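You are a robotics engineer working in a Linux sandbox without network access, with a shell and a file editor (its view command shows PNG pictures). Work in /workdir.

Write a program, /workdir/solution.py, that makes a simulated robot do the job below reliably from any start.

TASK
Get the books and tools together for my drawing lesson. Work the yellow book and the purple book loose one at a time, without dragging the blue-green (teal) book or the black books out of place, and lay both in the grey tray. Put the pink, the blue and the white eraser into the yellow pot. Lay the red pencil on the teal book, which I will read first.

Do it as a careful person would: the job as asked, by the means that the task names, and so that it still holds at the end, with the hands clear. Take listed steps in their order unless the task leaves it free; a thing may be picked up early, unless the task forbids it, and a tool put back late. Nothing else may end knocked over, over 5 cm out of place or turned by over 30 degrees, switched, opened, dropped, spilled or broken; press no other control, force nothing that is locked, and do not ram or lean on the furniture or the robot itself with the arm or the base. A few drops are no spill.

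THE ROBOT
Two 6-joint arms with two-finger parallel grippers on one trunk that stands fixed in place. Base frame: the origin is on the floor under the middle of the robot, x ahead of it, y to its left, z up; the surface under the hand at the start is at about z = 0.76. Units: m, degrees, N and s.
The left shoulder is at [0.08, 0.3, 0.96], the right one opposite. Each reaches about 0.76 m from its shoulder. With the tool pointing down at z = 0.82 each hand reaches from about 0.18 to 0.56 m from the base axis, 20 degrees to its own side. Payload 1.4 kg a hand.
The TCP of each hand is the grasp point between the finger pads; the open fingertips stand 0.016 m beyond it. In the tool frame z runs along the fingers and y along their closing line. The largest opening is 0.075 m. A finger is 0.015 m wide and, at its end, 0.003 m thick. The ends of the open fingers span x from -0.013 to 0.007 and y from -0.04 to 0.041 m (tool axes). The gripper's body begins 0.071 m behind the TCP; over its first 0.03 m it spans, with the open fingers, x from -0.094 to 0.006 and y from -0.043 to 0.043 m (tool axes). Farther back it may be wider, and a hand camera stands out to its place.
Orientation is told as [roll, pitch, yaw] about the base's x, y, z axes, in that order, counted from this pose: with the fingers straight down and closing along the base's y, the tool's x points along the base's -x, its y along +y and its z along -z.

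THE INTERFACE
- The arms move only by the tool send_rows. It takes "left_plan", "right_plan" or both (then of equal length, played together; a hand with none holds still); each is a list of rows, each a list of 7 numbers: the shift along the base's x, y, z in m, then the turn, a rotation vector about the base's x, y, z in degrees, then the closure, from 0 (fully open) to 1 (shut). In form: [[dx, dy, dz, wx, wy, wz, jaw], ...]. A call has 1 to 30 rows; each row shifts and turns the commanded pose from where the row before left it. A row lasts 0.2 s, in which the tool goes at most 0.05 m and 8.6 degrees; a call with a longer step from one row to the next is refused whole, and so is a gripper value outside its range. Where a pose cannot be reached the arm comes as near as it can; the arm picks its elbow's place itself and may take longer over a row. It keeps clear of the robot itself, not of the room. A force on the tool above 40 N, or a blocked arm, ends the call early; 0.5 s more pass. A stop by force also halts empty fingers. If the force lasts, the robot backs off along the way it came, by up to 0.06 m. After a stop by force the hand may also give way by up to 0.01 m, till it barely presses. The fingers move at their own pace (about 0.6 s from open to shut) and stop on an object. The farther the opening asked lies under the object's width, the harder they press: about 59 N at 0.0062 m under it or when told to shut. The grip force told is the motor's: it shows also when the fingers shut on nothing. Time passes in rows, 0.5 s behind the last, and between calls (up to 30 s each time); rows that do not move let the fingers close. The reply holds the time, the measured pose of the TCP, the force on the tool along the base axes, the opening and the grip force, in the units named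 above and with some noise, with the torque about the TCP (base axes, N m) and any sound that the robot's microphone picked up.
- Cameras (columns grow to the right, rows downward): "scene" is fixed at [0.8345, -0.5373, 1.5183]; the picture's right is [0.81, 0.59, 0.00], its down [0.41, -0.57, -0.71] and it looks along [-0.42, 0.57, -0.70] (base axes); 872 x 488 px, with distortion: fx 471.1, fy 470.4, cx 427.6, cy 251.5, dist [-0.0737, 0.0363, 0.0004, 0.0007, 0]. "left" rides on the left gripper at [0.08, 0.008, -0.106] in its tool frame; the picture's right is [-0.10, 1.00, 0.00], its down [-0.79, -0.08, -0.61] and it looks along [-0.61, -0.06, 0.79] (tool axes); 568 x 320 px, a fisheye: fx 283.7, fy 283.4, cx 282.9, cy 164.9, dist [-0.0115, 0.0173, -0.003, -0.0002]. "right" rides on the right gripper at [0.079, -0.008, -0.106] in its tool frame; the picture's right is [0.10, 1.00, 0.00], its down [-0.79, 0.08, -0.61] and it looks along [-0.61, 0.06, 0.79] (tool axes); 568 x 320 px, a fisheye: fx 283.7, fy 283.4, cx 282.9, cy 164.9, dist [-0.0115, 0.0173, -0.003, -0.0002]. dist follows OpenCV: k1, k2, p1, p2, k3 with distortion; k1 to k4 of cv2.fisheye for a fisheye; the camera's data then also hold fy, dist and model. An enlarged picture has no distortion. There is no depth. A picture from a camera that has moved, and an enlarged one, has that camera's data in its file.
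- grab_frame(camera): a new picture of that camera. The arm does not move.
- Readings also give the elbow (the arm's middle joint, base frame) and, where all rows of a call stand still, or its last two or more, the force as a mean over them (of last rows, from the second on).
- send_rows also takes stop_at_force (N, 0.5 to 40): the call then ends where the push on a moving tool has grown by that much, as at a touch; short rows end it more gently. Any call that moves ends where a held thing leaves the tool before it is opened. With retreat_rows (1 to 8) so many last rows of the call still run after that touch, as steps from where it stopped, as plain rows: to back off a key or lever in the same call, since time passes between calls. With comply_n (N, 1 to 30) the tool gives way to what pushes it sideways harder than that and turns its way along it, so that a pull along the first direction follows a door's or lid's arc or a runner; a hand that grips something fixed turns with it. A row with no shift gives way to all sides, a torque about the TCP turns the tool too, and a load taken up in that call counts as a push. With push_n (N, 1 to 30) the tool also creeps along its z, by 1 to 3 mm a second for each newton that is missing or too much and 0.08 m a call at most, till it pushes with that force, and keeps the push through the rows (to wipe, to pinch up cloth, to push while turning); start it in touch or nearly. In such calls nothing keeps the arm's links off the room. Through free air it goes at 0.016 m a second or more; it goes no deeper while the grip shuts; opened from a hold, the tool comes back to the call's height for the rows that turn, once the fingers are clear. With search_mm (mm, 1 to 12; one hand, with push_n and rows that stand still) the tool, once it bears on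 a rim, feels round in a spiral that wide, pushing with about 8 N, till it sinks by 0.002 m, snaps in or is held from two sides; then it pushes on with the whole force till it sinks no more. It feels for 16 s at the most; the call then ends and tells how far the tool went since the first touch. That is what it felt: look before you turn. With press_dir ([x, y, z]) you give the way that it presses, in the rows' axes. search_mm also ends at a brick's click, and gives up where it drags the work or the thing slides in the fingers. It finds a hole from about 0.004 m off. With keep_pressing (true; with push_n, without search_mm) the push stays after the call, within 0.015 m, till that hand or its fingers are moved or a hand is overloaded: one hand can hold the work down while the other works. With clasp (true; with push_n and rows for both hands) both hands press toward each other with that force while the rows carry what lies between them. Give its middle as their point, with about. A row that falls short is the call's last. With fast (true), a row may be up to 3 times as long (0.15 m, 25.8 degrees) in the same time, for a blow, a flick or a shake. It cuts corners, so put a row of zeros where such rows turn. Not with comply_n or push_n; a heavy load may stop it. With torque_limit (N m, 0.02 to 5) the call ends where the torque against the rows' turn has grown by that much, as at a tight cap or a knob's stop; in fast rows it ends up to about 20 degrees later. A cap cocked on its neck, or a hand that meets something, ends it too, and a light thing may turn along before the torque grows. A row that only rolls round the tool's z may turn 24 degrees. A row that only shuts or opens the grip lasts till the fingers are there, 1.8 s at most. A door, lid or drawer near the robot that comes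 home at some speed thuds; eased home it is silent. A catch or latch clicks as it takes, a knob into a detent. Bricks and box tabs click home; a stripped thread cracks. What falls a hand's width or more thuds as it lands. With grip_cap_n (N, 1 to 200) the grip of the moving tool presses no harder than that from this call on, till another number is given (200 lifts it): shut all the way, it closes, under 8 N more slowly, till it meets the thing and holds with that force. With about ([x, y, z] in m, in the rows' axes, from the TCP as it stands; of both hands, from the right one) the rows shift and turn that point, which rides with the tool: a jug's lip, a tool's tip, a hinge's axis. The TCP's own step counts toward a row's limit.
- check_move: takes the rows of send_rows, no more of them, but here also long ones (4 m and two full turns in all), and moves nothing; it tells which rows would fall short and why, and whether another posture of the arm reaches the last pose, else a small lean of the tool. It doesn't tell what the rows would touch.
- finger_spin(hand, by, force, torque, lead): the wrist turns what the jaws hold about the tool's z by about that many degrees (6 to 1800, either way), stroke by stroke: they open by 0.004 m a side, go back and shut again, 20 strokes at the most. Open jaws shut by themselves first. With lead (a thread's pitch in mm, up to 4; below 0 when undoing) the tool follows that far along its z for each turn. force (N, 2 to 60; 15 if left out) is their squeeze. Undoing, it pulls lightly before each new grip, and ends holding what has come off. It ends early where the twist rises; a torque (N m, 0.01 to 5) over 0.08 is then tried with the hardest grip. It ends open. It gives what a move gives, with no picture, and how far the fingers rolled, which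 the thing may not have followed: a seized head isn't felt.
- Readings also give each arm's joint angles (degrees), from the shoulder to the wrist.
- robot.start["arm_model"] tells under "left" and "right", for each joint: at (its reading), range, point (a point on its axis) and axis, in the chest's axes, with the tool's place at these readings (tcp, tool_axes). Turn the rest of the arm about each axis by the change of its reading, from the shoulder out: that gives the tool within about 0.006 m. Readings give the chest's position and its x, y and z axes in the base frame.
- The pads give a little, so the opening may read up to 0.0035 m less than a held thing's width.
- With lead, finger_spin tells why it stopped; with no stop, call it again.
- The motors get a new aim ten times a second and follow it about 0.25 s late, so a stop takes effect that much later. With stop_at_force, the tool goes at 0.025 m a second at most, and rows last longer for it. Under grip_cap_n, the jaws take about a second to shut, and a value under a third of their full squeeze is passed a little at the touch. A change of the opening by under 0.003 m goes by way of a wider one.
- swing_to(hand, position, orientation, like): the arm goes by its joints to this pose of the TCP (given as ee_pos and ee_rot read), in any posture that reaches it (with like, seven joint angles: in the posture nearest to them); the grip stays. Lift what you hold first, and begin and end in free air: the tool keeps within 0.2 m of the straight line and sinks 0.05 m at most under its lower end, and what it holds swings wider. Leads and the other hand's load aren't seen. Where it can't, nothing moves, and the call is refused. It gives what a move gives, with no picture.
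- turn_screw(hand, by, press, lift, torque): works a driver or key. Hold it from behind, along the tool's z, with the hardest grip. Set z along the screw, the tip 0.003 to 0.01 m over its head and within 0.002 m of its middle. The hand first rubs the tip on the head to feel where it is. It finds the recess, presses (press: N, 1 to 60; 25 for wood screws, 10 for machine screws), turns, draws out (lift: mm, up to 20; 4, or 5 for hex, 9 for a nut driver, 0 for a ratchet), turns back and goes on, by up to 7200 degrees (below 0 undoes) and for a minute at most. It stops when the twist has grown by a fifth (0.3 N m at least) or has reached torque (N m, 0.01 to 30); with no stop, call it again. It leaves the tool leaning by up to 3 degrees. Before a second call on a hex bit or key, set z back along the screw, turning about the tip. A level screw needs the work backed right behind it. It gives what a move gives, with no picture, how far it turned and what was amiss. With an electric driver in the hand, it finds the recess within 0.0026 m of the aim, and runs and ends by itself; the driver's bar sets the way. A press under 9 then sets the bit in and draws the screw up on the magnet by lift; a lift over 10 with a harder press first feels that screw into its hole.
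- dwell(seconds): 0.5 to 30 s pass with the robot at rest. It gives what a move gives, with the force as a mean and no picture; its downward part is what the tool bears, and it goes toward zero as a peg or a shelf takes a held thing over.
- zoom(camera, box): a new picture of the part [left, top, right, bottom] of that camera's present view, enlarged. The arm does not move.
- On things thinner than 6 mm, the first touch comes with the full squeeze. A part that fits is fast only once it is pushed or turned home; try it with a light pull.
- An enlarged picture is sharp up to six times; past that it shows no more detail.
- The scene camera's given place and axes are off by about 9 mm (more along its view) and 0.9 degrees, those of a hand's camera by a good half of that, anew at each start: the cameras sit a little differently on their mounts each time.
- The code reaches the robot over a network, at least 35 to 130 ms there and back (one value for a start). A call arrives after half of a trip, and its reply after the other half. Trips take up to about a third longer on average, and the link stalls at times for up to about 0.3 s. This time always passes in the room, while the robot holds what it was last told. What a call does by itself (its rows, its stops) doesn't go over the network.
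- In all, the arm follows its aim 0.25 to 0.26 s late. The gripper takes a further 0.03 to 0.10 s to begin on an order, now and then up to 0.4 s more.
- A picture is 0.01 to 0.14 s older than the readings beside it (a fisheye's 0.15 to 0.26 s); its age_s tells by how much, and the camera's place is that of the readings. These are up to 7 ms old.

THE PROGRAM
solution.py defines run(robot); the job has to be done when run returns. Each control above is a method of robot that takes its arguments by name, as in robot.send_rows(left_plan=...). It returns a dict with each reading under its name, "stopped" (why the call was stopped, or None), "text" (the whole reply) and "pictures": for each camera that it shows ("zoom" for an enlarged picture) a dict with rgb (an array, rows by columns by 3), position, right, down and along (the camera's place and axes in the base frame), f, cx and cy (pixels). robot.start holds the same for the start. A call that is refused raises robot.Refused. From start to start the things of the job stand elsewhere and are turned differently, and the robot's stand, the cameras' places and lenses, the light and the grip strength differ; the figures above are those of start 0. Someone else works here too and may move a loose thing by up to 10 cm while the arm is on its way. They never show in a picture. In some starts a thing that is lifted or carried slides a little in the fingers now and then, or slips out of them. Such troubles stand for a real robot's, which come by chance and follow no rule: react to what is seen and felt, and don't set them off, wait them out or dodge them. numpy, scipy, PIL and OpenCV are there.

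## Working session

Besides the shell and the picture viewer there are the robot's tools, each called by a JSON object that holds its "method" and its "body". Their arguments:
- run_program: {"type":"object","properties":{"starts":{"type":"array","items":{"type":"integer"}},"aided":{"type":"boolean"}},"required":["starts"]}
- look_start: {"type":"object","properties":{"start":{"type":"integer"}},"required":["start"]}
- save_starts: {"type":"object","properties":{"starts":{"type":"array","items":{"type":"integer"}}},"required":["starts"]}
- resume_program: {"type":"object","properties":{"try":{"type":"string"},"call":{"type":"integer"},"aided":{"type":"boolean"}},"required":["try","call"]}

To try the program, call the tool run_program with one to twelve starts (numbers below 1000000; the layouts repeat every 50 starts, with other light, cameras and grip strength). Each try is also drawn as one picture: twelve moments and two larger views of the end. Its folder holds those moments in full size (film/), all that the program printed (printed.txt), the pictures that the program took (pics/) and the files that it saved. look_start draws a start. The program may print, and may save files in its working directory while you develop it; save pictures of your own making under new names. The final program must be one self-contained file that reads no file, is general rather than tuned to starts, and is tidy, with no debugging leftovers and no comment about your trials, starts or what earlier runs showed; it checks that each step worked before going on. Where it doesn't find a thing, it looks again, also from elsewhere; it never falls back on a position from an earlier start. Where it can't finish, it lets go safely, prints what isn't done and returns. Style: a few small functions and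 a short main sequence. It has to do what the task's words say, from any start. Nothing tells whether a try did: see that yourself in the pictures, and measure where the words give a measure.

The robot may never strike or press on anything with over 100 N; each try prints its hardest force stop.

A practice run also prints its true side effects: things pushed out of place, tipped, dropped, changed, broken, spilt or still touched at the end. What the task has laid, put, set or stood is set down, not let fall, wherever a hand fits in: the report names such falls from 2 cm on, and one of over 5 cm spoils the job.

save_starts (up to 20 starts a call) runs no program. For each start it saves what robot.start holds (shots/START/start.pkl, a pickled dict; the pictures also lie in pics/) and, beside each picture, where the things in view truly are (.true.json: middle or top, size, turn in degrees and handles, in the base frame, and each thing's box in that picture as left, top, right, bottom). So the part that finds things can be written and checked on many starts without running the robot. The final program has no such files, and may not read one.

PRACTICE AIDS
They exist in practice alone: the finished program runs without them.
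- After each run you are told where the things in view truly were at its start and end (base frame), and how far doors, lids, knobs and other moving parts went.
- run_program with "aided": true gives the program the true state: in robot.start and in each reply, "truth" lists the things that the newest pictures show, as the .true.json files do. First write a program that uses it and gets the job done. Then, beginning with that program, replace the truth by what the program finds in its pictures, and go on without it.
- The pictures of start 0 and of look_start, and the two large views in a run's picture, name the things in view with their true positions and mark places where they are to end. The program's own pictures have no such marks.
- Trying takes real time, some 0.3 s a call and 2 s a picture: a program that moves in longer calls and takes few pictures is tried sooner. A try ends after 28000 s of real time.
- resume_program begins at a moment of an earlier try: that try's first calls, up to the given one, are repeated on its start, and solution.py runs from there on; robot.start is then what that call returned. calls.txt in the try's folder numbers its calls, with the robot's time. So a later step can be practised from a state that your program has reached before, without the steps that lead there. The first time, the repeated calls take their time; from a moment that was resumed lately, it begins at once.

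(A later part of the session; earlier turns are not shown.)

```bash
cd /workdir && ls && ls runs | tail -20 && wc -l src/*.py && cat dev/build.sh && cat src/a_base.py
```

```text
dev
pics
runs
shots
solution.py
src
start0
view
033_start229
033_start231
033_start235
033_start238
033_start239
034_start40
034_start41
034_start42
034_start43
034_start44
034_start45
034_start46
034_start47
034_start48
034_start49
036_start49
037_start40
037_start49
038_start40
039_start40
  321 src/a_base.py
   74 src/b_calib.py
  131 src/c_find.py
   90 src/d_look.py
  156 src/e_books.py
  173 src/f_small.py
   55 src/g_main.py
 1000 total
#!/bin/sh
# build.sh [final | extra files...]
cd /workdir
if [ "$1" = final ]; then cat src/*.py | grep -v '#DBG' > solution.py; else cat src/*.py "$@" dev/hook.py > solution.py; fi
python -c "import ast;ast.parse(open('solution.py').read())" && wc -l solution.py
"""Gets a drawing lesson ready: two books into the tray, three erasers into the pot, the red pencil onto the teal book.

The arms first survey the desk with their hand cameras, which also calibrates them. Each step then looks for its
things anew, checks its result by sight or touch, and is tried again if it did not work.
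"""
from collections import namedtuple
from contextlib import suppress
from copy import copy
from itertools import combinations, product
from types import SimpleNamespace

import cv2
import numpy as np
from scipy.optimize import approx_fprime

TABLE = 0.76
CLEAR = 0.965  # a height that clears everything on the desk
X, Y, Z = np.eye(3)
DOWN = np.diag([-1.0, 1.0, -1.0])
OPEN = 0.075
TIP = 0.014  # how far the fingertips stand beyond the TCP
APEXES = np.array([[0.0066, y, 0.01] for y in (-0.0388, 0, 0.0388)])  # the tips that the camera sees, open and shut
ERRORS = np.repeat([0.5, 3, 0.004, 0.3, 0.003], 3)  # of arm zeros, wrist zeros, camera's place and turn, tool's place
HOME = np.array([0, 27, 93, 60, 90, 0])
STIFFNESS = np.array([80, 72, 75, 10, 10, 10])  # of the joints' motors, N m per radian
FLEX = 1.3  # degrees that a joint bends unread under the arm's own weight, per m of lever


class Failed(Exception):
    """A step did not work."""


# ---------------------------------------------------------------- geometry

def turn(axis, degrees):
    return cv2.Rodrigues(axis * np.radians(degrees))[0]


def rotation(start, end):
    """The rotation vector, in degrees, from one set of axes to another."""
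    return np.degrees(cv2.Rodrigues(end @ start.T)[0][:, 0])


def unit(v):
    return v / np.linalg.norm(v, axis=-1, keepdims=True)


def wrap(degrees, period=360):
    return (degrees + period / 2) % period - period / 2


def along(heading):
    return turn(Z, heading) @ X


def bearing(v):
    return np.degrees(np.arctan2(v[1], v[0]))


def eased(steps):
    """What follows the first of these steps, smoothed so that it starts and ends softly."""
    padded = np.array([steps[0], *steps, steps[-1], steps[-1]])
    return (padded[:-2] + padded[1:-1] + padded[2:]) / 3


def aim(heading, pitch, roll=0):
    """Tool axes with the fingers pointing along a heading, pitched down and rolled about themselves."""
    return turn(Z, heading) @ turn(Y, pitch - 90) @ turn(Z, roll) @ DOWN


class Pose(namedtuple("Pose", "position axes opening weight lever", defaults=(None, 0, 0))):
    """A place for the tool, with the opening to take there and a weight that hangs at a lever from it."""

    def moved(self, shift):
        return self._replace(position=self.position + shift)

    def hand(self, width):
        """Points all over the hand, the wrist and the camera."""
        wrist, camera = box((-0.1, 0.03), (-0.04, 0.04), (-0.095, -0.2)), box((0, 0.1), (-0.025, 0.025), (-0.1, -0.15))
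        parts = [*hand_parts(width), wrist, camera]
        points = np.vstack([np.linspace(part[:, None], part, 7).reshape(-1, 3) for part in parts])
        return self.position + points @ self.axes.T

    def high(self, clear=CLEAR):
        """This pose, raised till the whole hand is above a height."""
        return self.moved(Z * max(0, clear - self.hand(OPEN)[:, 2].min()))


def box(*spans):
    return np.array(list(product(*spans)))


def hand_parts(width):
    """Corner points, in the tool frame, of the two fingers and of the gripper's body."""
    finger = np.array([[0.007, 0, TIP], [0.007, 0.003, TIP], [-0.007, 0, TIP], [-0.007, 0.003, TIP],
                       [0.008, 0.031, -0.055], [-0.03, 0.031, -0.055], [-0.065, 0.004, -0.055], [0.008, 0.004, -0.07]])
    finger = finger + Y * width / 2
    half = max(0.046, width / 2 + 0.031)
    return [finger, finger * [1, -1, 1], box((-0.094, 0.008), (-half, half), (-0.066, -0.09))]


class View:
    """A picture and the place it was taken from."""

    def __init__(self, pic):
        self.pic, self.rgb = pic, pic["rgb"]
        self.position = np.array(pic["position"], float)
        self.axes = np.array([pic["right"], pic["down"], pic["along"]], float).T
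        self.lens = np.array([[pic["f"], 0, pic["cx"]], [0, pic.get("fy", pic["f"]), pic["cy"]], [0, 0, 1]])
        self.clear = np.ones(self.rgb.shape[:2], np.uint8)

    def pixels(self, points):
        x, y, z = np.moveaxis((points - self.position) @ self.axes, -1, 0)
        r, k = np.hypot(x, y) + 1e-9, self.pic.get("dist", np.zeros(4))
        if self.pic.get("model") == "fisheye":
            a = np.arctan2(r, z)
            a = a * np.polyval([k[3], k[2], k[1], k[0], 1], np.minimum(a * a, 2))
        else:
            a = r / np.maximum(z, 1e-3)
            a = a * np.polyval([k[1], k[0], 1], np.minimum(a * a, 2))
        return np.stack([x * a / r, y * a / r], -1) * self.lens.diagonal()[:2] + self.lens[:2, 2]

    def rays(self, pixels):
        """Directions, in the camera's axes, through pixels of a hand camera."""
        flat = cv2.fisheye.undistortPoints(np.array(pixels, float)[None], self.lens, np.array(self.pic["dist"]))[0]
        return unit(np.c_[flat, np.ones(len(flat))])

    def hide(self, points, margin=5):
        """Marks the part of the picture that a convex body covers."""
        hull = cv2.convexHull(self.pixels(points).astype(np.int32))
        cv2.fillConvexPoly(self.clear, hull, 0)
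        cv2.polylines(self.clear, [hull], True, 0, 2 * margin)


# ---------------------------------------------------------------- arms

class Arm:
    """One arm. Its poses are (position, axes) of the true tool: the readings corrected by the calibration."""

    def __init__(self, robot, name):
        self.robot, self.name, self.reply = robot, name, robot.start
        model, chest = robot.start["arm_model"][name], np.array(robot.start["chest position"])
        self.at, self.range, points, axes = (np.delete(model[k], 2, 0) for k in ("at", "range", "point", "axis"))
        self.points, self.axes = points + chest, unit(axes)
        self.tool = model["tcp"] + chest, np.array(model["tool_axes"]).T
        self.range += [2, -2]
        self.range[2, 0] = 36  # a nearly straight elbow gives no sound force reading
        self.zero, self.mount, self.shift = np.zeros(6), np.zeros(6), np.zeros(3)
        self.command, self.opening = self.joints(), OPEN
        self.taken = None  # the small thing that it took last, and the grasp

    def read(self, key):
        return np.array(self.reply[f"{self.name}_{key}"])

    def joints(self):
        return np.delete(self.read("joint angles"), 2)

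    def chain(self, q, shift=0):
        """The tool's position and axes, and the joints' points and axes, at these angles."""
        rot, points, axes = np.eye(3), [], []
        for angle, point, axis in zip(q - self.at, self.points, self.axes):
            step = turn(axis, angle)
            points.append(rot @ point + shift)
            axes.append(rot @ axis)
            rot, shift = rot @ step, shift + rot @ (point - step @ point)
        return rot @ self.tool[0] + shift, rot @ self.tool[1], np.array(points), np.array(axes)

    def true_chain(self, q):
        _, _, points, axes = self.chain(q)
        flex = -FLEX * np.cross(axes, points[4] - points)[:, 2] * [0, 1, 1, 0, 0, 0]
        return self.chain(q + self.zero + flex, self.shift)

    def correct(self, zero, mount, offset):
        """Sets the joints' zeros, the camera's mount and how far off the tool is in the home posture."""
        self.zero, self.mount = zero, mount
        self.shift = self.shift + offset + self.chain(HOME)[0] - self.true_chain(HOME)[0]

    def pose(self):
        return Pose(*self.true_chain(self.joints())[:2])

    def solve(self, pose):
        """Joint readings that come nearest to a pose, and by how much they miss it."""
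        q, (low, high) = np.r_[self.axes[0, 2] * bearing(pose.position - self.points[0]), HOME[1:]], self.range.T.copy()
        low[0], high[0] = q[0] - 60, q[0] + 60  # not over its own back
        for _ in range(40):
            p, rot, points, pivots = self.true_chain(q)
            error = np.r_[pose.position - p, 0.1 * np.radians(rotation(rot, pose.axes))]
            slope = np.vstack([np.cross(pivots, p - points).T, 0.1 * pivots.T])
            for _ in range(2):
                step = np.degrees(np.linalg.solve(slope.T @ slope + 1e-4 * np.eye(6), slope.T @ error))
                slope = slope * ~((q <= low) & (step < 0) | (q >= high) & (step > 0))
            if np.abs(step).max() < 0.02:
                break
            q = np.clip(q + step * min(1, 25 / np.abs(step).max()), low, high)
        return q, np.linalg.norm(error)

    def reaches(self, *poses):
        return all(self.solve(pose)[1] < 0.001 for pose in poses)

    def brace(self, pose):
        """The joint command under which the soft arm sags into the pose with its load."""
        q = self.solve(pose)[0]
        _, _, points, pivots = self.true_chain(q)
        torque = pose.weight * np.cross(pivots, pose.position + pose.lever - points)[:, 2]
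        return np.clip(q + np.degrees(torque / STIFFNESS), *self.range.T)

    def steps(self, path):
        """The tool's shift and turn from each set of joint angles to the next."""
        poses = [self.chain(q) for q in path]
        return np.array([np.r_[b[0] - a[0], rotation(a[1], b[1])] for a, b in zip(poses, poses[1:])])

    def plan(self, path, openings):
        closures = np.clip(1 - np.divide(openings, OPEN), 0, 1)
        return {f"{self.name}_plan": np.c_[self.steps([self.command, *path]), closures].tolist()}

    def clears_body(self, *poses):
        path = [*np.linspace(self.command, self.brace(poses[0].high()), 9)[1:], *map(self.brace, poses)]
        return "robot's body" not in self.robot.check_move(**self.plan(path, [self.opening] * len(path)))["text"]

    def play(self, path, openings, **options):
        self.reply = self.robot.send_rows(**self.plan(path, openings), **options)
        self.command, self.opening = path[-1], openings[-1]
        note(command=(self.name, self.command))  #DBG
        why = self.reply["stopped"]
        if why or "out of reach" in self.reply["text"]:
            self.stay()
            raise Failed(why or f"the {self.name} arm does not reach")

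    def stay(self):
        """Makes the place where the arm has come to rest its command."""
        self.reply = self.robot.dwell(seconds=0.5)
        self.command = self.joints()
        note(command=(self.name, self.command))  #DBG
        position, orientation = self.read("ee_pos").tolist(), self.read("ee_rot").tolist()
        with suppress(self.robot.Refused):
            self.robot.swing_to(hand=self.name, position=position, orientation=orientation)

    def ramp(self, start, end, step):
        """Joint angles from start to end, with the tool's steps no longer than given."""
        for n in range(1, 200):
            path = np.linspace(start, end, n + 1)
            if np.all(np.linalg.norm(self.steps(path).reshape(-1, 2, 3), axis=2) < [step, 8]):
                return list(path[1:])

    def go(self, *poses, step=0.04, at_once=False):
        """Moves through these poses, each as nearly as the arm can take it; with at_once, in a single call."""
        path, openings = [self.command], [self.opening]
        for pose in poses:
            ramp = self.ramp(path[-1], self.brace(pose), step)
            opening = openings[-1] if pose.opening is None else pose.opening
            path += ramp
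            openings += list(np.linspace(openings[-1], opening, len(ramp) + 1)[1:])
        path, openings = eased(path), eased(openings)
        if at_once and len(path) > 30 and step < 0.045:
            return self.go(*poses, step=step + 0.004, at_once=True)
        for i in range(0, len(path), 30):
            self.play(path[i:i + 30], openings[i:i + 30])

    def settle(self, *poses, step=0.01, within=0.012):
        """Comes to rest at each pose in turn, trimming its aim against the joints' friction. Tells the last trim."""
        trim = np.zeros(3)
        for pose in poses:
            for _ in range(3):
                self.go(pose.moved(trim), step=step)
                error = pose.position - self.pose().position
                note(settle=(error, trim))  #DBG
                if np.linalg.norm(error) < 0.002:
                    break
                trim = np.clip(trim + 0.8 * error, -0.012, 0.012)
            if np.linalg.norm(error) > within:
                raise Failed(f"something is in the way of the {self.name} hand")
        return trim

    def touch_down(self, near, pose):
        """Goes by way of a near pose to a pose, and on down till the fingertips touch. There it eases off."""
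        trim = self.settle(near)
        free = self.read("contact_force")[2]
        for depth in np.arange(0.004, 0.028, 0.004):
            self.go(pose.moved(trim - depth * Z), step=0.008)
            height = self.pose().position[2] - pose.position[2]
            snap("touch %.0f %.1f" % (depth * 1000, height * 1000), False)  #DBG
            if height + depth > 0.006 or self.read("contact_force")[2] > free + 4:
                break
        self.go(pose.moved(trim + height * Z))

    def grip(self, opening, force=200):
        """Sets the fingers and tells the opening they come to."""
        self.play([self.command] * 2, [opening] * 2, grip_cap_n=force)
        return self.read("grip_width")

    def holds(self):
        return self.opening == 0 and self.read("grip_width") > 0.003

    def travel(self, pose, clear=CLEAR):
        """Goes to a pose over the top of everything on the desk."""
        start, end = (self.solve(p.high(clear))[0] for p in (self.pose(), pose))
        way = [Pose(*self.true_chain(q)[:2]).high(clear) for q in [start, *self.ramp(start, end, 0.037)]]
        self.go(*way, pose.high(clear), pose)

    def shoot(self):
        """A picture taken at rest, with the joint angles and the opening."""
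        self.reply = self.robot.dwell(seconds=0.5)
        return self.robot.grab_frame(camera=self.name)["pictures"][self.name], self.joints(), self.read("grip_width")

    def camera(self, pic, q, play=0):
        """The hand camera's view, put at its true place."""
        view = View(pic)
        (p0, rot0), (p, rot) = self.chain(q)[:2], self.true_chain(q + play)[:2]
        view.position = p + rot @ (rot0.T @ (view.position - p0) + self.mount[:3])
        view.axes = rot @ turn(self.mount[3:], 1) @ rot0.T @ view.axes
        return view

    def view(self, pic, q, width):
        """The same, with the hand's own parts masked."""
        view, (p, rot) = self.camera(pic, q), self.true_chain(q)[:2]
        for part in hand_parts(width):
            view.hide(p + part @ rot.T)
        return view

    def look(self):
        return self.view(*self.shoot())
```

```bash
cd /workdir && cat src/b_calib.py src/c_find.py
```

```text
# ---------------------------------------------------------------- calibration

def matched_rays(views):
    """Features seen in two views each: the two views' numbers, and the two rays in the cameras' axes."""
    sift, features, matches = cv2.SIFT_create(contrastThreshold=0.02), [], []
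    for view in views:
        points, marks = sift.detectAndCompute(np.sqrt(255 * view.rgb.mean(2)).astype(np.uint8), view.clear)
        features.append((view.rays([p.pt for p in points]), marks))
    for i, j in combinations(range(len(views)), 2):
        pairs = cv2.BFMatcher().knnMatch(features[i][1], features[j][1], k=2)
        pairs = [a for a, b in pairs if a.distance < 0.72 * b.distance]
        if len(pairs) >= 20:
            a, b = features[i][0][[p.queryIdx for p in pairs]], features[j][0][[p.trainIdx for p in pairs]]
            flat = a[:, :2] / a[:, 2:], b[:, :2] / b[:, 2:]
            good = cv2.findEssentialMat(*flat, np.eye(3), cv2.RANSAC, 0.999, 0.004)[1]
            if good is not None and good.sum() >= 15:
                matches += [(i, j, a[k], b[k]) for k in np.flatnonzero(good)]
    if len(matches) < 100:
        raise Failed("the hand camera shows too little to calibrate the arm")
    return [np.array(column) for column in zip(*matches)]


def fingertips(shut, opened):
    """Pixels of the tips, from left to right, of an open finger, the shut pair and the other open finger."""
    change = np.log((opened.rgb + 15.0) / (shut.rgb + 15.0))[80:190, 150:420]
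    change = np.linalg.norm(change - np.median(change, axis=(0, 1)), axis=2)
    count, labels, stats, _ = cv2.connectedComponentsWithStats(cv2.medianBlur((change > 0.45).astype(np.uint8), 3))
    if count < 4:
        raise Failed("the fingertips are not to be seen")
    tips = []
    for label in 1 + np.argsort(-stats[1:, cv2.CC_STAT_AREA])[:3]:
        rows, columns = np.nonzero(labels == label)
        tips.append((150 + columns[rows < rows.min() + 3].mean(), 80 + rows.min()))
    return sorted(tips)


def ray_misfit(views, i, j, a, b):
    """In pixels: how far matched rays pass each other, and how far from the table top they meet."""
    places, axes = np.array([v.position for v in views]), np.array([v.axes for v in views])
    a, b = np.einsum("nij,nj->ni", axes[i], a), np.einsum("nij,nj->ni", axes[j], b)
    base = unit(places[j] - places[i])
    na, nb = np.cross(base, a), np.cross(base, b)
    on_table = places[i] + a * ((TABLE + 0.001 - places[i, 2]) / np.minimum(a[:, 2], -0.05))[:, None]
    return (283 * (na * b).sum(1) / np.sqrt((na * na + nb * nb).sum(1) + 1e-6),
            200 * (np.cross(unit(on_table - places[j]), b) * unit(na)).sum(1))


def calibrate(arms, shots, tips):
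    """Fits the arms' errors so that the views agree with each other, with the table top and with the fingertips."""
    matches = matched_rays([arm.view(*shot) for arm, shot in shots])
    count = len(matches[0])

    def misfit(x):
        fingers = []
        for arm, errors in zip(arms, x[:30].reshape(2, 15) * ERRORS):
            arm.correct(*np.split(errors, [6, 12]))
            (pic, q, _), pixels = tips[arm]
            p, rot = arm.true_chain(q)[:2]
            fingers += list(arm.camera(pic, q).pixels(p + APEXES @ rot.T) - pixels)
        backlash = x[30:].reshape(-1, 3) @ (0.12 * np.eye(6)[[0, 4, 5]])
        views = [arm.camera(pic, q, play) for (arm, (pic, q, _)), play in zip(shots, backlash)]
        return np.concatenate([*ray_misfit(views, *matches), *fingers])

    x = np.zeros(30 + 3 * len(shots))
    for scale in (15, 10, 5, 3, 2, 1, 1, 0.5, 0.5, 0.5):
        error, slope = misfit(x), approx_fprime(x, misfit, 1e-3)
        weight = np.repeat([1, scale < 3, 10], [count, count, 12]) / (scale ** 2 + error ** 2)
        x -= np.linalg.solve(weight * slope.T @ slope + np.eye(len(x)), weight * slope.T @ error + x)
    if np.median(np.abs(misfit(x)[:count])) > 1:
        raise Failed("the hand cameras' views do not agree")
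    r = misfit(x); n = count  #DBG
    return n, np.median(np.abs(r[:n])), (np.abs(r[n:2*n]) < 1).mean(), r[2*n:], x[:30].reshape(2, 15) * ERRORS  #DBG


# ---------------------------------------------------------------- finding things

class Thing:
    """A box or a can. Its colour is given as spans of warmth and of magenta; a match under least is not it."""

    def __init__(self, name, size, warmth, magenta, least, can=False):
        self.name, self.least, self.can = name, least, can
        self.size, self.spans = np.array(size), np.array([warmth, magenta])
        self.top, self.yaw = None, 0  # the middle of its top, and the heading of its length
        self.origin = None  # of a book: its spine as it lay on the pile

    def on_side(self):
        twin = copy(self)
        twin.size = self.size[[0, 2, 1]]
        return twin

    def outline(self, yaw):
        if self.can:
            return np.array([along(a) for a in range(0, 360, 10)]) * self.size[0] / 2
        return (np.array([[1, 1, 0], [1, -1, 0], [-1, -1, 0], [-1, 1, 0]]) * self.size / 2) @ turn(Z, yaw).T

    def corners(self, level=TABLE):
        """Its outline at its top, and again at this level."""
        rim = self.top + self.outline(self.yaw)
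        return np.vstack([rim, rim + Z * (level - self.top[2])])

    def likeness(self, rgb):
        """For each pixel, up to 0.5 where it has the thing's colour and down to -0.5 where not."""
        tint = np.log(blur(rgb, 0.6) + 1) @ [[1, 0.5], [-1, -1.5], [0, 1]]
        return np.clip(np.minimum(tint - self.spans[:, 0], self.spans[:, 1] - tint).min(2) / 0.15, -0.5, 0.5)

    def others(self, floor):
        """The other things that rise above a floor."""
        placed = [other for other in THINGS if other.name != self.name and other.top is not None]
        return [other for other in placed if other.top[2] > floor + 0.001]

    def juts_from(self, other):
        """How far the thing's outline stands out from another's, seen from above."""
        return max(other.distance(corner - Z) for corner in self.corners())

    def distance(self, points):
        """How far the nearest of these points is from the thing, or from whatever bears it."""
        local, half = (np.atleast_2d(points) - self.top) @ turn(Z, self.yaw), self.size / 2
        beside = np.hypot(*local.T[:2]) - half[0] if self.can else (np.abs(local) - half)[:, :2].max(1)
        return np.maximum(beside, local[:, 2]).min()


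YELLOW = Thing("yellow book", (0.236, 0.16, 0.034), (-0.3, 1.2), (-9, -0.35), 0.4)
PURPLE = Thing("purple book", (0.236, 0.16, 0.034), (-0.2, 1.2), (0.25, 9), 0.4)
TEAL = Thing("teal book", (0.22, 0.16, 0.034), (-9, -0.1), (-9, 0.1), 0.4)
TRAY = Thing("tray", (0.345, 0.255, 0.065), (0, 0.85), (-0.1, 0.25), 0.27)
POT = Thing("pot", (0.078, 0.078, 0.1), (-0.2, 1.6), (-9, -0.3), 0.27, can=True)
PINK = Thing("pink eraser", (0.06, 0.023, 0.013), (0.25, 1.4), (0.2, 0.55), 0.5)
BLUE = Thing("blue eraser", (0.032, 0.018, 0.011), (-0.6, 0.45), (0.07, 0.35), 0.5)
WHITE = Thing("white eraser", (0.042, 0.02, 0.012), (-0.1, 0.6), (-0.2, 0.1), 0.5)
PENCIL = Thing("red pencil", (0.095, 0.008, 0.007), (0.35, 9), (0.18, 9), 0.5)  # its red part
ERASERS = PINK, BLUE, WHITE
THINGS = YELLOW, PURPLE, TEAL, TRAY, POT, *ERASERS, PENCIL
DESK = SimpleNamespace(heading=0)  # from its front edge to its back


def blur(image, sigma):
    return cv2.GaussianBlur(image.astype(np.float32), (0, 0), sigma)


def edges(image, floor):
    """Edge directions as doubled angles, so that an edge counts alike whichever side is brighter."""
    gx, gy = np.gradient(np.atleast_3d(blur(image, 1)), axis=(0, 1))
    strength = (gx * gx + gy * gy).sum(2, keepdims=True) + floor ** 2
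    return np.dstack([(gx * gx - gy * gy).sum(2), (2 * gx * gy).sum(2)]) / strength


def evidence(thing, views, grid):
    """For a level grid of points, as a mean over the views: the edges there, and whether it has the thing's colour."""
    total, weights = 0, 1e-3
    for view in views:
        pixels = view.pixels(grid).astype(np.float32)
        rgb = cv2.remap(blur(view.rgb, 0.8), pixels, None, cv2.INTER_LINEAR)
        ray = view.position - grid
        weight = cv2.erode(cv2.remap(view.clear, pixels, None, cv2.INTER_NEAREST), np.ones((7, 7)))
        weight = (weight * ray[..., 2] ** 2 / np.linalg.norm(ray, axis=2) ** 4)[..., None]
        total += weight * np.dstack([edges(np.log(rgb + 6), 0.05), thing.likeness(rgb)])
        weights += weight
    return np.dsplit((total / weights).astype(np.float32), [2])


def template(thing, yaw, cell, radius):
    """What evidence() gives for the thing, scaled so that a perfect match scores 1."""
    mask = np.zeros((8 * radius + 4,) * 2, np.float32)
    cv2.fillConvexPoly(mask, np.rint(4 * (thing.outline(yaw)[:, 1::-1] / cell + radius) + 1.5).astype(np.int32), 1)
    mask = cv2.resize(mask, None, fx=0.25, fy=0.25, interpolation=cv2.INTER_AREA)
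    rim, border = edges(mask, 1), mask - blur(mask, 3)
    return rim / np.linalg.norm(rim, axis=2).sum(), border / border.clip(0).sum()


def match(thing, views, top, reach, coarse=1, near=None, by_colour=0.5):
    """The best score, place and yaw for the thing within reach of a point at the height of its top, and near a yaw."""
    for view, other in product(views, thing.others(top[2] - thing.size[2]) if thing.size[1] < 0.05 else []):
        view.hide(other.corners(top[2]), 0)
    cell = coarse * np.clip(thing.size[1] / 30, 0.002, 0.004)
    step = np.degrees(2 * cell / thing.size[0])
    yaws = [0] if thing.can else np.arange(0, 180, step) if near is None else near + step * np.linspace(-4, 4, 13)
    radius = int(np.hypot(*thing.size[:2]) / 2 / cell) + 7
    steps = np.ceil(np.broadcast_to(reach, 2) / cell).astype(int)
    grid = np.stack(np.meshgrid(*(np.arange(-n, n + 1) for n in steps + radius), 0, indexing="ij"), -1)[:, :, 0]
    axes = cell * turn(Z, DESK.heading).T
    layers, scores = evidence(thing, views, top + grid @ axes), []
    for yaw in yaws:
        pairs = zip(layers, template(thing, yaw - DESK.heading, cell, radius))
        shape, colour = (cv2.matchTemplate(*pair, cv2.TM_CCORR).clip(0) for pair in pairs)
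        scores.append(shape ** (1 - by_colour) * colour ** by_colour)
    k, *best = np.unravel_index(np.argmax(scores), np.shape(scores))
    return np.max(scores), top + np.r_[best - steps, 0] @ axes, yaws[k]


def locate(thing, views, top, reach):
    """Searches for the thing, coarsely and then finely. Where it is found, its place is noted."""
    shapes = [thing, thing.on_side()] if thing in ERASERS else [thing]
    matches = [(*match(shape, views, top + Z * (shape.size[2] - thing.size[2]), reach), shape) for shape in shapes]
    score, place, yaw, shape = max(matches, key=lambda m: m[0])
    if thing.can:  # its wall has the colour too, so only the edges tell where the rim is
        _, place, yaw = match(shape, views, place, 0.04, 0.5, by_colour=0)
    else:
        _, place, yaw = match(shape, views, place, 0.005 + thing.size[1] / 30, 0.5, yaw)
    found = score > thing.least * (1 if reach > 0.05 else 0.75)  # a narrow search meets fewer look-alikes
    if found:
        thing.top, thing.yaw = np.r_[place[:2], top[2]], yaw
    seen(thing, score, place, len(views) * (1 if shape is thing else -1))  #DBG
    return found
```

```bash
cd /workdir && cat src/d_look.py src/e_books.py
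```

```text
# ---------------------------------------------------------------- looking

SURVEY = {  # position, heading, pitch and roll of the tool
    "left": [((0.22, 0.48, 1.13), 50, 62, 0), ((0.25, 0.2, 0.99), 0, 89, 0), ((0.33, 0.08, 1.0), -5, 87, 0),
             ((0.42, 0.05, 1.05), -30, 70, 0), ((0.42, 0.22, 1.13), 0, 62, 0), ((0.45, 0.25, 1.08), 20, 40, -90),
             ((0.48, 0.44, 1.02), 0, 65, -50), ((0.45, 0.35, 1.03), -10, 60, 50), ((0.42, 0.3, 1.08), 0, 42, 0)],
    "right": [((0.25, -0.3, 0.99), 0, 89, 0), ((0.36, -0.32, 1.0), 0, 89, 0), ((0.48, -0.28, 1.0), 15, 75, 50),
              ((0.42, -0.1, 1.03), 5, 77, 0), ((0.48, -0.12, 1.02), 15, 70, -45), ((0.56, -0.08, 0.99), 25, 45, -90),
              ((0.42, 0.12, 1.03), 35, 18, -90), ((0.44, 0.16, 1.06), 35, 33, -90), ((0.46, -0.15, 1.08), 5, 42, 0)]}


def park(arm):
    side = np.sign(arm.points[0, 1])
    arm.travel(Pose(np.array([0.2, 0.52 * side, 0.99]), aim(55 * side, 85)))


def arm_for(arms, *places):
    """The arm that is best placed for these places. The other one gets out of its way."""
    near, far = sorted(arms, key=lambda arm: np.linalg.norm(places - arm.points[0], axis=1).max())
    park(far)
    return near


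def survey(arm):
    """Takes pictures all over the arm's side of the desk. The last one has the fingers against the wall."""
    shots = []
    for position, *angles in SURVEY[arm.name]:
        arm.travel(Pose(np.array(position), aim(*angles), 0))
        shots.append(arm.shoot())
    return shots


def get_bearings(arms):
    """Calibrates the arms and notes where the things are."""
    shots, tips = [], {}
    for arm in arms:
        start = arm.pose()
        arm.go(start.moved(0.03 * (Z - X)), start.moved((0.3 - start.position[0]) * X).high())
        shots += [(arm, shot) for shot in survey(arm)]
        arm.grip(OPEN)
        tips[arm] = shots[-1][1], fingertips(arm.view(*shots[-1][1]), arm.look())
        park(arm)
    calibrate(arms, shots, tips)
    for a in arms: print(a.name, a.zero.round(1), (a.mount[:3] * 1000).round(1), (a.shift * 1000).round(1)); note(cal=(a.name, a.zero, a.mount, a.shift))  #DBG
    views = [arm.view(*shot) for arm, shot in shots]
    for thing in YELLOW, TRAY, POT, *ERASERS, PENCIL:
        _, thing.top, thing.yaw = search_desk(thing, views)
        DESK.heading = wrap(YELLOW.yaw + 90, 180)  # the pile lies square to the desk
        seen(thing, _, thing.top, 17)  #DBG


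def search_desk(thing, views):
    """The best match for the thing all over the desk; for a book, at any height of a pile."""
    if thing.size[1] < 0.1:
        return match(thing, views, turn(Z, DESK.heading) @ [0.4, -0.1, TABLE + thing.size[2]], (0.22, 0.45))
    heights = TABLE + thing.size[2] * np.arange(1, 2 if thing is TRAY else 7)
    matches = [match(thing, views, np.array([0.5, 0.1, z]), (0.35, 0.55), 1.5) for z in heights]
    return max(matches, key=lambda m: m[0])


def viewpoint(arm, place, width, roll):
    """A pose, as steep as the arm can take, from which the hand camera sees a thing this wide past the fingers."""
    target = np.array([-0.015, 0, 0.2]) + width * np.array([-0.3, 0, 0.19])
    for pitch in range(90, 20, -6):
        axes = aim(bearing(place - arm.points[0]) - roll / 4, pitch, roll)
        pose = Pose(place - axes @ target, axes, 0).high()
        if arm.reaches(pose):
            break
    return pose


def look_round(arm, thing, place):
    """Looks for the thing round a place, from up to three sides. Tells whether it is there."""
    views = []
    for roll in 0, -60, 50:
        arm.travel(viewpoint(arm, place, thing.size[1], roll))
        views.append(arm.look())
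        if len(views) > (thing.size[1] > 0.05) and locate(thing, views, place, 0.12):
            return True
    return False


def find(arm, thing):
    """Finds the thing anew: first round where it was last, then all over the desk."""
    if not look_round(arm, thing, thing.top):
        _, place, _ = search_desk(thing, [arm.view(*shot) for shot in survey(arm)])
        if not look_round(arm, thing, place):
            raise Failed(f"the {thing.name} is not to be seen")


# ---------------------------------------------------------------- books

BOOK_WEIGHT = 9  # N
THICKNESS = 0.034
OVERHANG = 0.02  # of a book on the pile over the one below it
TRAY_FLOOR = TABLE + 0.004
PINCH, GRASP = 0.016, 0.038  # how deep the fingers go over an edge
WIDE = 0.062  # their opening round an edge
LOWERING = [  # the fingers' depth and pitch, the height of the book's near edge, and the share of its weight in hand
    (GRASP, 42, 0.08, 0.5), (GRASP, 48, 0.065, 0.5), (GRASP, 52, 0.045, 0.5),
    (0.015, 55, 0.026, 0.4), (0, 57, 0.016, 0.2), (-0.02, 57, 0.016, 0)]


class Edge(namedtuple("Edge", "middle heading span skew")):
    """A book's edge: its middle, the heading and span to the opposite edge, and the hand's skew to that heading."""

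    def hold(self, depth, pitch, slope=0, opening=None, share=0):
        """The hand at this edge, with the book raised by it to a slope and a share of its weight in the hand."""
        frame = turn(Z, self.heading) @ turn(Y, pitch)
        axes = frame @ aim(self.skew, 0, -90 * np.sign(self.skew))
        aside = 1.2 * max(0, -depth) * (self.skew < 0)  # the left hand has no room to stand straight back
        inward = frame @ [depth, aside, 0] - TIP * axes[:, 2]
        edge = self.middle + Z * self.span * np.sin(np.radians(slope))
        lever = (share == 1) * self.span / 2 * frame[:, 0] - inward
        return Pose(edge + inward, axes, opening, share * BOOK_WEIGHT, lever)


def edge_of(book, side, skew):
    """The book's long (side 1) or short (side 0) edge that faces the robot or its right side."""
    heading = wrap(book.yaw + 90 * side - 30, 180) + 30
    return Edge(book.top - Z * THICKNESS / 2 - along(heading) * book.size[side] / 2, heading, book.size[side], skew)


def take_edge(arm, edge, depth, pitch):
    arm.travel(edge.hold(-0.028, pitch, opening=WIDE))
    arm.settle(edge.hold(-0.012, pitch), edge.hold(depth, pitch), step=0.008)
    snap("at edge")  #DBG
    if not 0.029 < arm.grip(0) < 0.042:
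        raise Failed("the fingers did not close on the book")


def slide_book(arm, edge, goal, depth):
    """Lifts the book a little by an edge, moves that edge to the goal and lets go."""
    take_edge(arm, edge, depth, 8)
    arm.go(edge.hold(depth, 8, 4, share=0.45), goal.hold(depth, 8, 4, share=0.45), goal.hold(depth, 8), step=0.01)
    snap("slid")  #DBG
    arm.grip(WIDE)
    arm.go(goal.hold(-0.028, 8), step=0.015)
    snap("let go")  #DBG


def draw_by_cover(arm, book, shift):
    """Moves a book that offers no edge, with the fingertips pressed on its cover."""
    axes = aim(bearing(book.top - arm.points[0]), 50)
    start = Pose(book.top + 0.015 * unit(shift) - TIP * axes[:, 2], axes, 0)
    end = start.moved(shift + 0.03 * unit(shift))
    arm.travel(start.moved(0.03 * Z))
    arm.go(start, step=0.01)
    arm.go(start._replace(weight=-12), end._replace(weight=-12), end, end.moved(0.03 * Z), step=0.02)
    snap("drawn")  #DBG


def carrier(arms, spine):
    """The right arm takes a book, unless the desk is turned away from it. Tells the arm, and the spine with its skew."""
    left, right = arms
    if DESK.heading > 20:
        park(right)
        return left, spine._replace(skew=-30)
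    park(left)
    return right, spine._replace(skew=np.clip(20 + DESK.heading - spine.heading, 5, 35))


def work_loose(arms, book, below):
    """Draws the book out over the pile, and turns it if the tray needs that. Tells the arm and edge to carry it by."""
    endwise = abs(wrap(TRAY.yaw - DESK.heading, 180)) < 45
    for _ in range(7):
        arm = arm_for(arms, book.top)
        find(arm, book)
        spine = edge_of(book, 1, 20)
        if spine.middle[2] < TABLE + 0.07:
            raise Failed(f"the {book.name} lies too low to get a finger under it")
        if book.origin is None:
            book.origin, below.yaw = spine, book.yaw
            below.top = book.top + OVERHANG * along(spine.heading) - Z * THICKNESS
        pile, frame = book.origin, turn(Z, book.origin.heading)
        inward, leftward, _ = (spine.middle - pile.middle) @ frame
        if inward > 0.004:
            draw_by_cover(arm, book, pile.middle - spine.middle)
            continue
        arm, spine = carrier(arms, spine)
        if endwise and spine.heading < pile.heading - 18 and leftward < -0.008:
            return arm, edge_of(book, 0, 5)
        if inward > -0.02:
            shift = [-0.036, 0, 0] if spine.skew > 0 else [-0.03, 0.025, 0]
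            drawn = spine._replace(middle=pile.middle + frame @ shift, heading=pile.heading)
            slide_book(arm, spine, drawn, PINCH)
        elif endwise:
            turned = Edge(pile.middle + frame @ [-0.02, -0.024, 0], pile.heading - 30, pile.span, 30)
            slide_book(arm, spine._replace(skew=30), turned, 0.03)
        else:
            return arm, spine
    raise Failed(f"the {book.name} does not come loose")


def carry_book(arm, *way):
    """Takes the book along a way in one call, as the soft arm cannot halt with it in the air."""
    for _ in range(2):
        with suppress(Failed):
            return arm.go(*way, step=0.028, at_once=True)
        if not arm.holds():
            raise Failed("the book slipped out of the fingers")
        way = way[np.argmin([np.linalg.norm(pose.position - arm.pose().position) for pose in way]):]
    raise Failed("something is in the way of the book")


def lay_in_tray(arm, edge, book, floor):
    """Carries the book over, rests its far edge in the tray and lets it down along the lower finger."""
    take_edge(arm, edge, GRASP, 12)
    heading = DESK.heading + wrap(TRAY.yaw - DESK.heading, 90)
    room = 0.4 * (TRAY.top[2] - floor)  # for the hand, behind the tray's near wall
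    bed = edge._replace(middle=np.r_[TRAY.top[:2], floor] - (edge.span / 2 - room) * along(heading), heading=heading)
    slope = np.degrees(np.arcsin(0.095 / edge.span))

    def lowered(depth, pitch, height, share, shut=False):
        slope = np.degrees(np.arcsin(height / edge.span))
        gape = np.radians(pitch - slope)
        opening = min(OPEN, (THICKNESS + GRASP * np.sin(gape)) / np.cos(gape))
        pose = bed.hold(depth, pitch, slope, 0 if shut else opening, share)
        return pose.moved(pose.axes[:, 1] * np.sign(pose.axes[2, 1]) * opening / 2)

    carry_book(arm, edge.hold(GRASP, 12, 6, share=0.25), edge.hold(GRASP, 12, 12, share=0.45),
               edge.hold(GRASP, 12, 12, share=1).moved(0.035 * Z),
               bed.hold(GRASP, 20, share=1).moved(Z * (edge.middle[2] + 0.05 - floor) - 0.035 * along(heading)),
               lowered(GRASP, slope, 0.095, 1, True), lowered(GRASP, slope, 0.095, 0.5, True))
    book.top = np.r_[TRAY.top[:2], floor + THICKNESS]
    snap("down")  #DBG
    for stage in LOWERING:
        arm.go(lowered(*stage), step=0.006)
    snap("lowered")  #DBG
    arm.go(lowered(-0.02, 57, 0.1, 0), step=0.02)
    snap("out")  #DBG


def book_to_tray(arms, book, below, floor):
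    """Takes the book off the one below it and lays it in the tray, on a floor at this height."""
    arm = arm_for(arms, TRAY.top)
    find(arm, TRAY)
    if TRAY.distance(book.top - Z) > 0:
        lay_in_tray(*work_loose(arms, book, below), book, floor)
    elif book.juts_from(TRAY) > 0.01:
        draw_by_cover(arm, book, (TRAY.top - book.top) * [1, 1, 0])
    find(arm_for(arms, TRAY.top), book)
    if book.juts_from(TRAY) > 0.01:
        raise Failed(f"the {book.name} does not lie within the tray")
```

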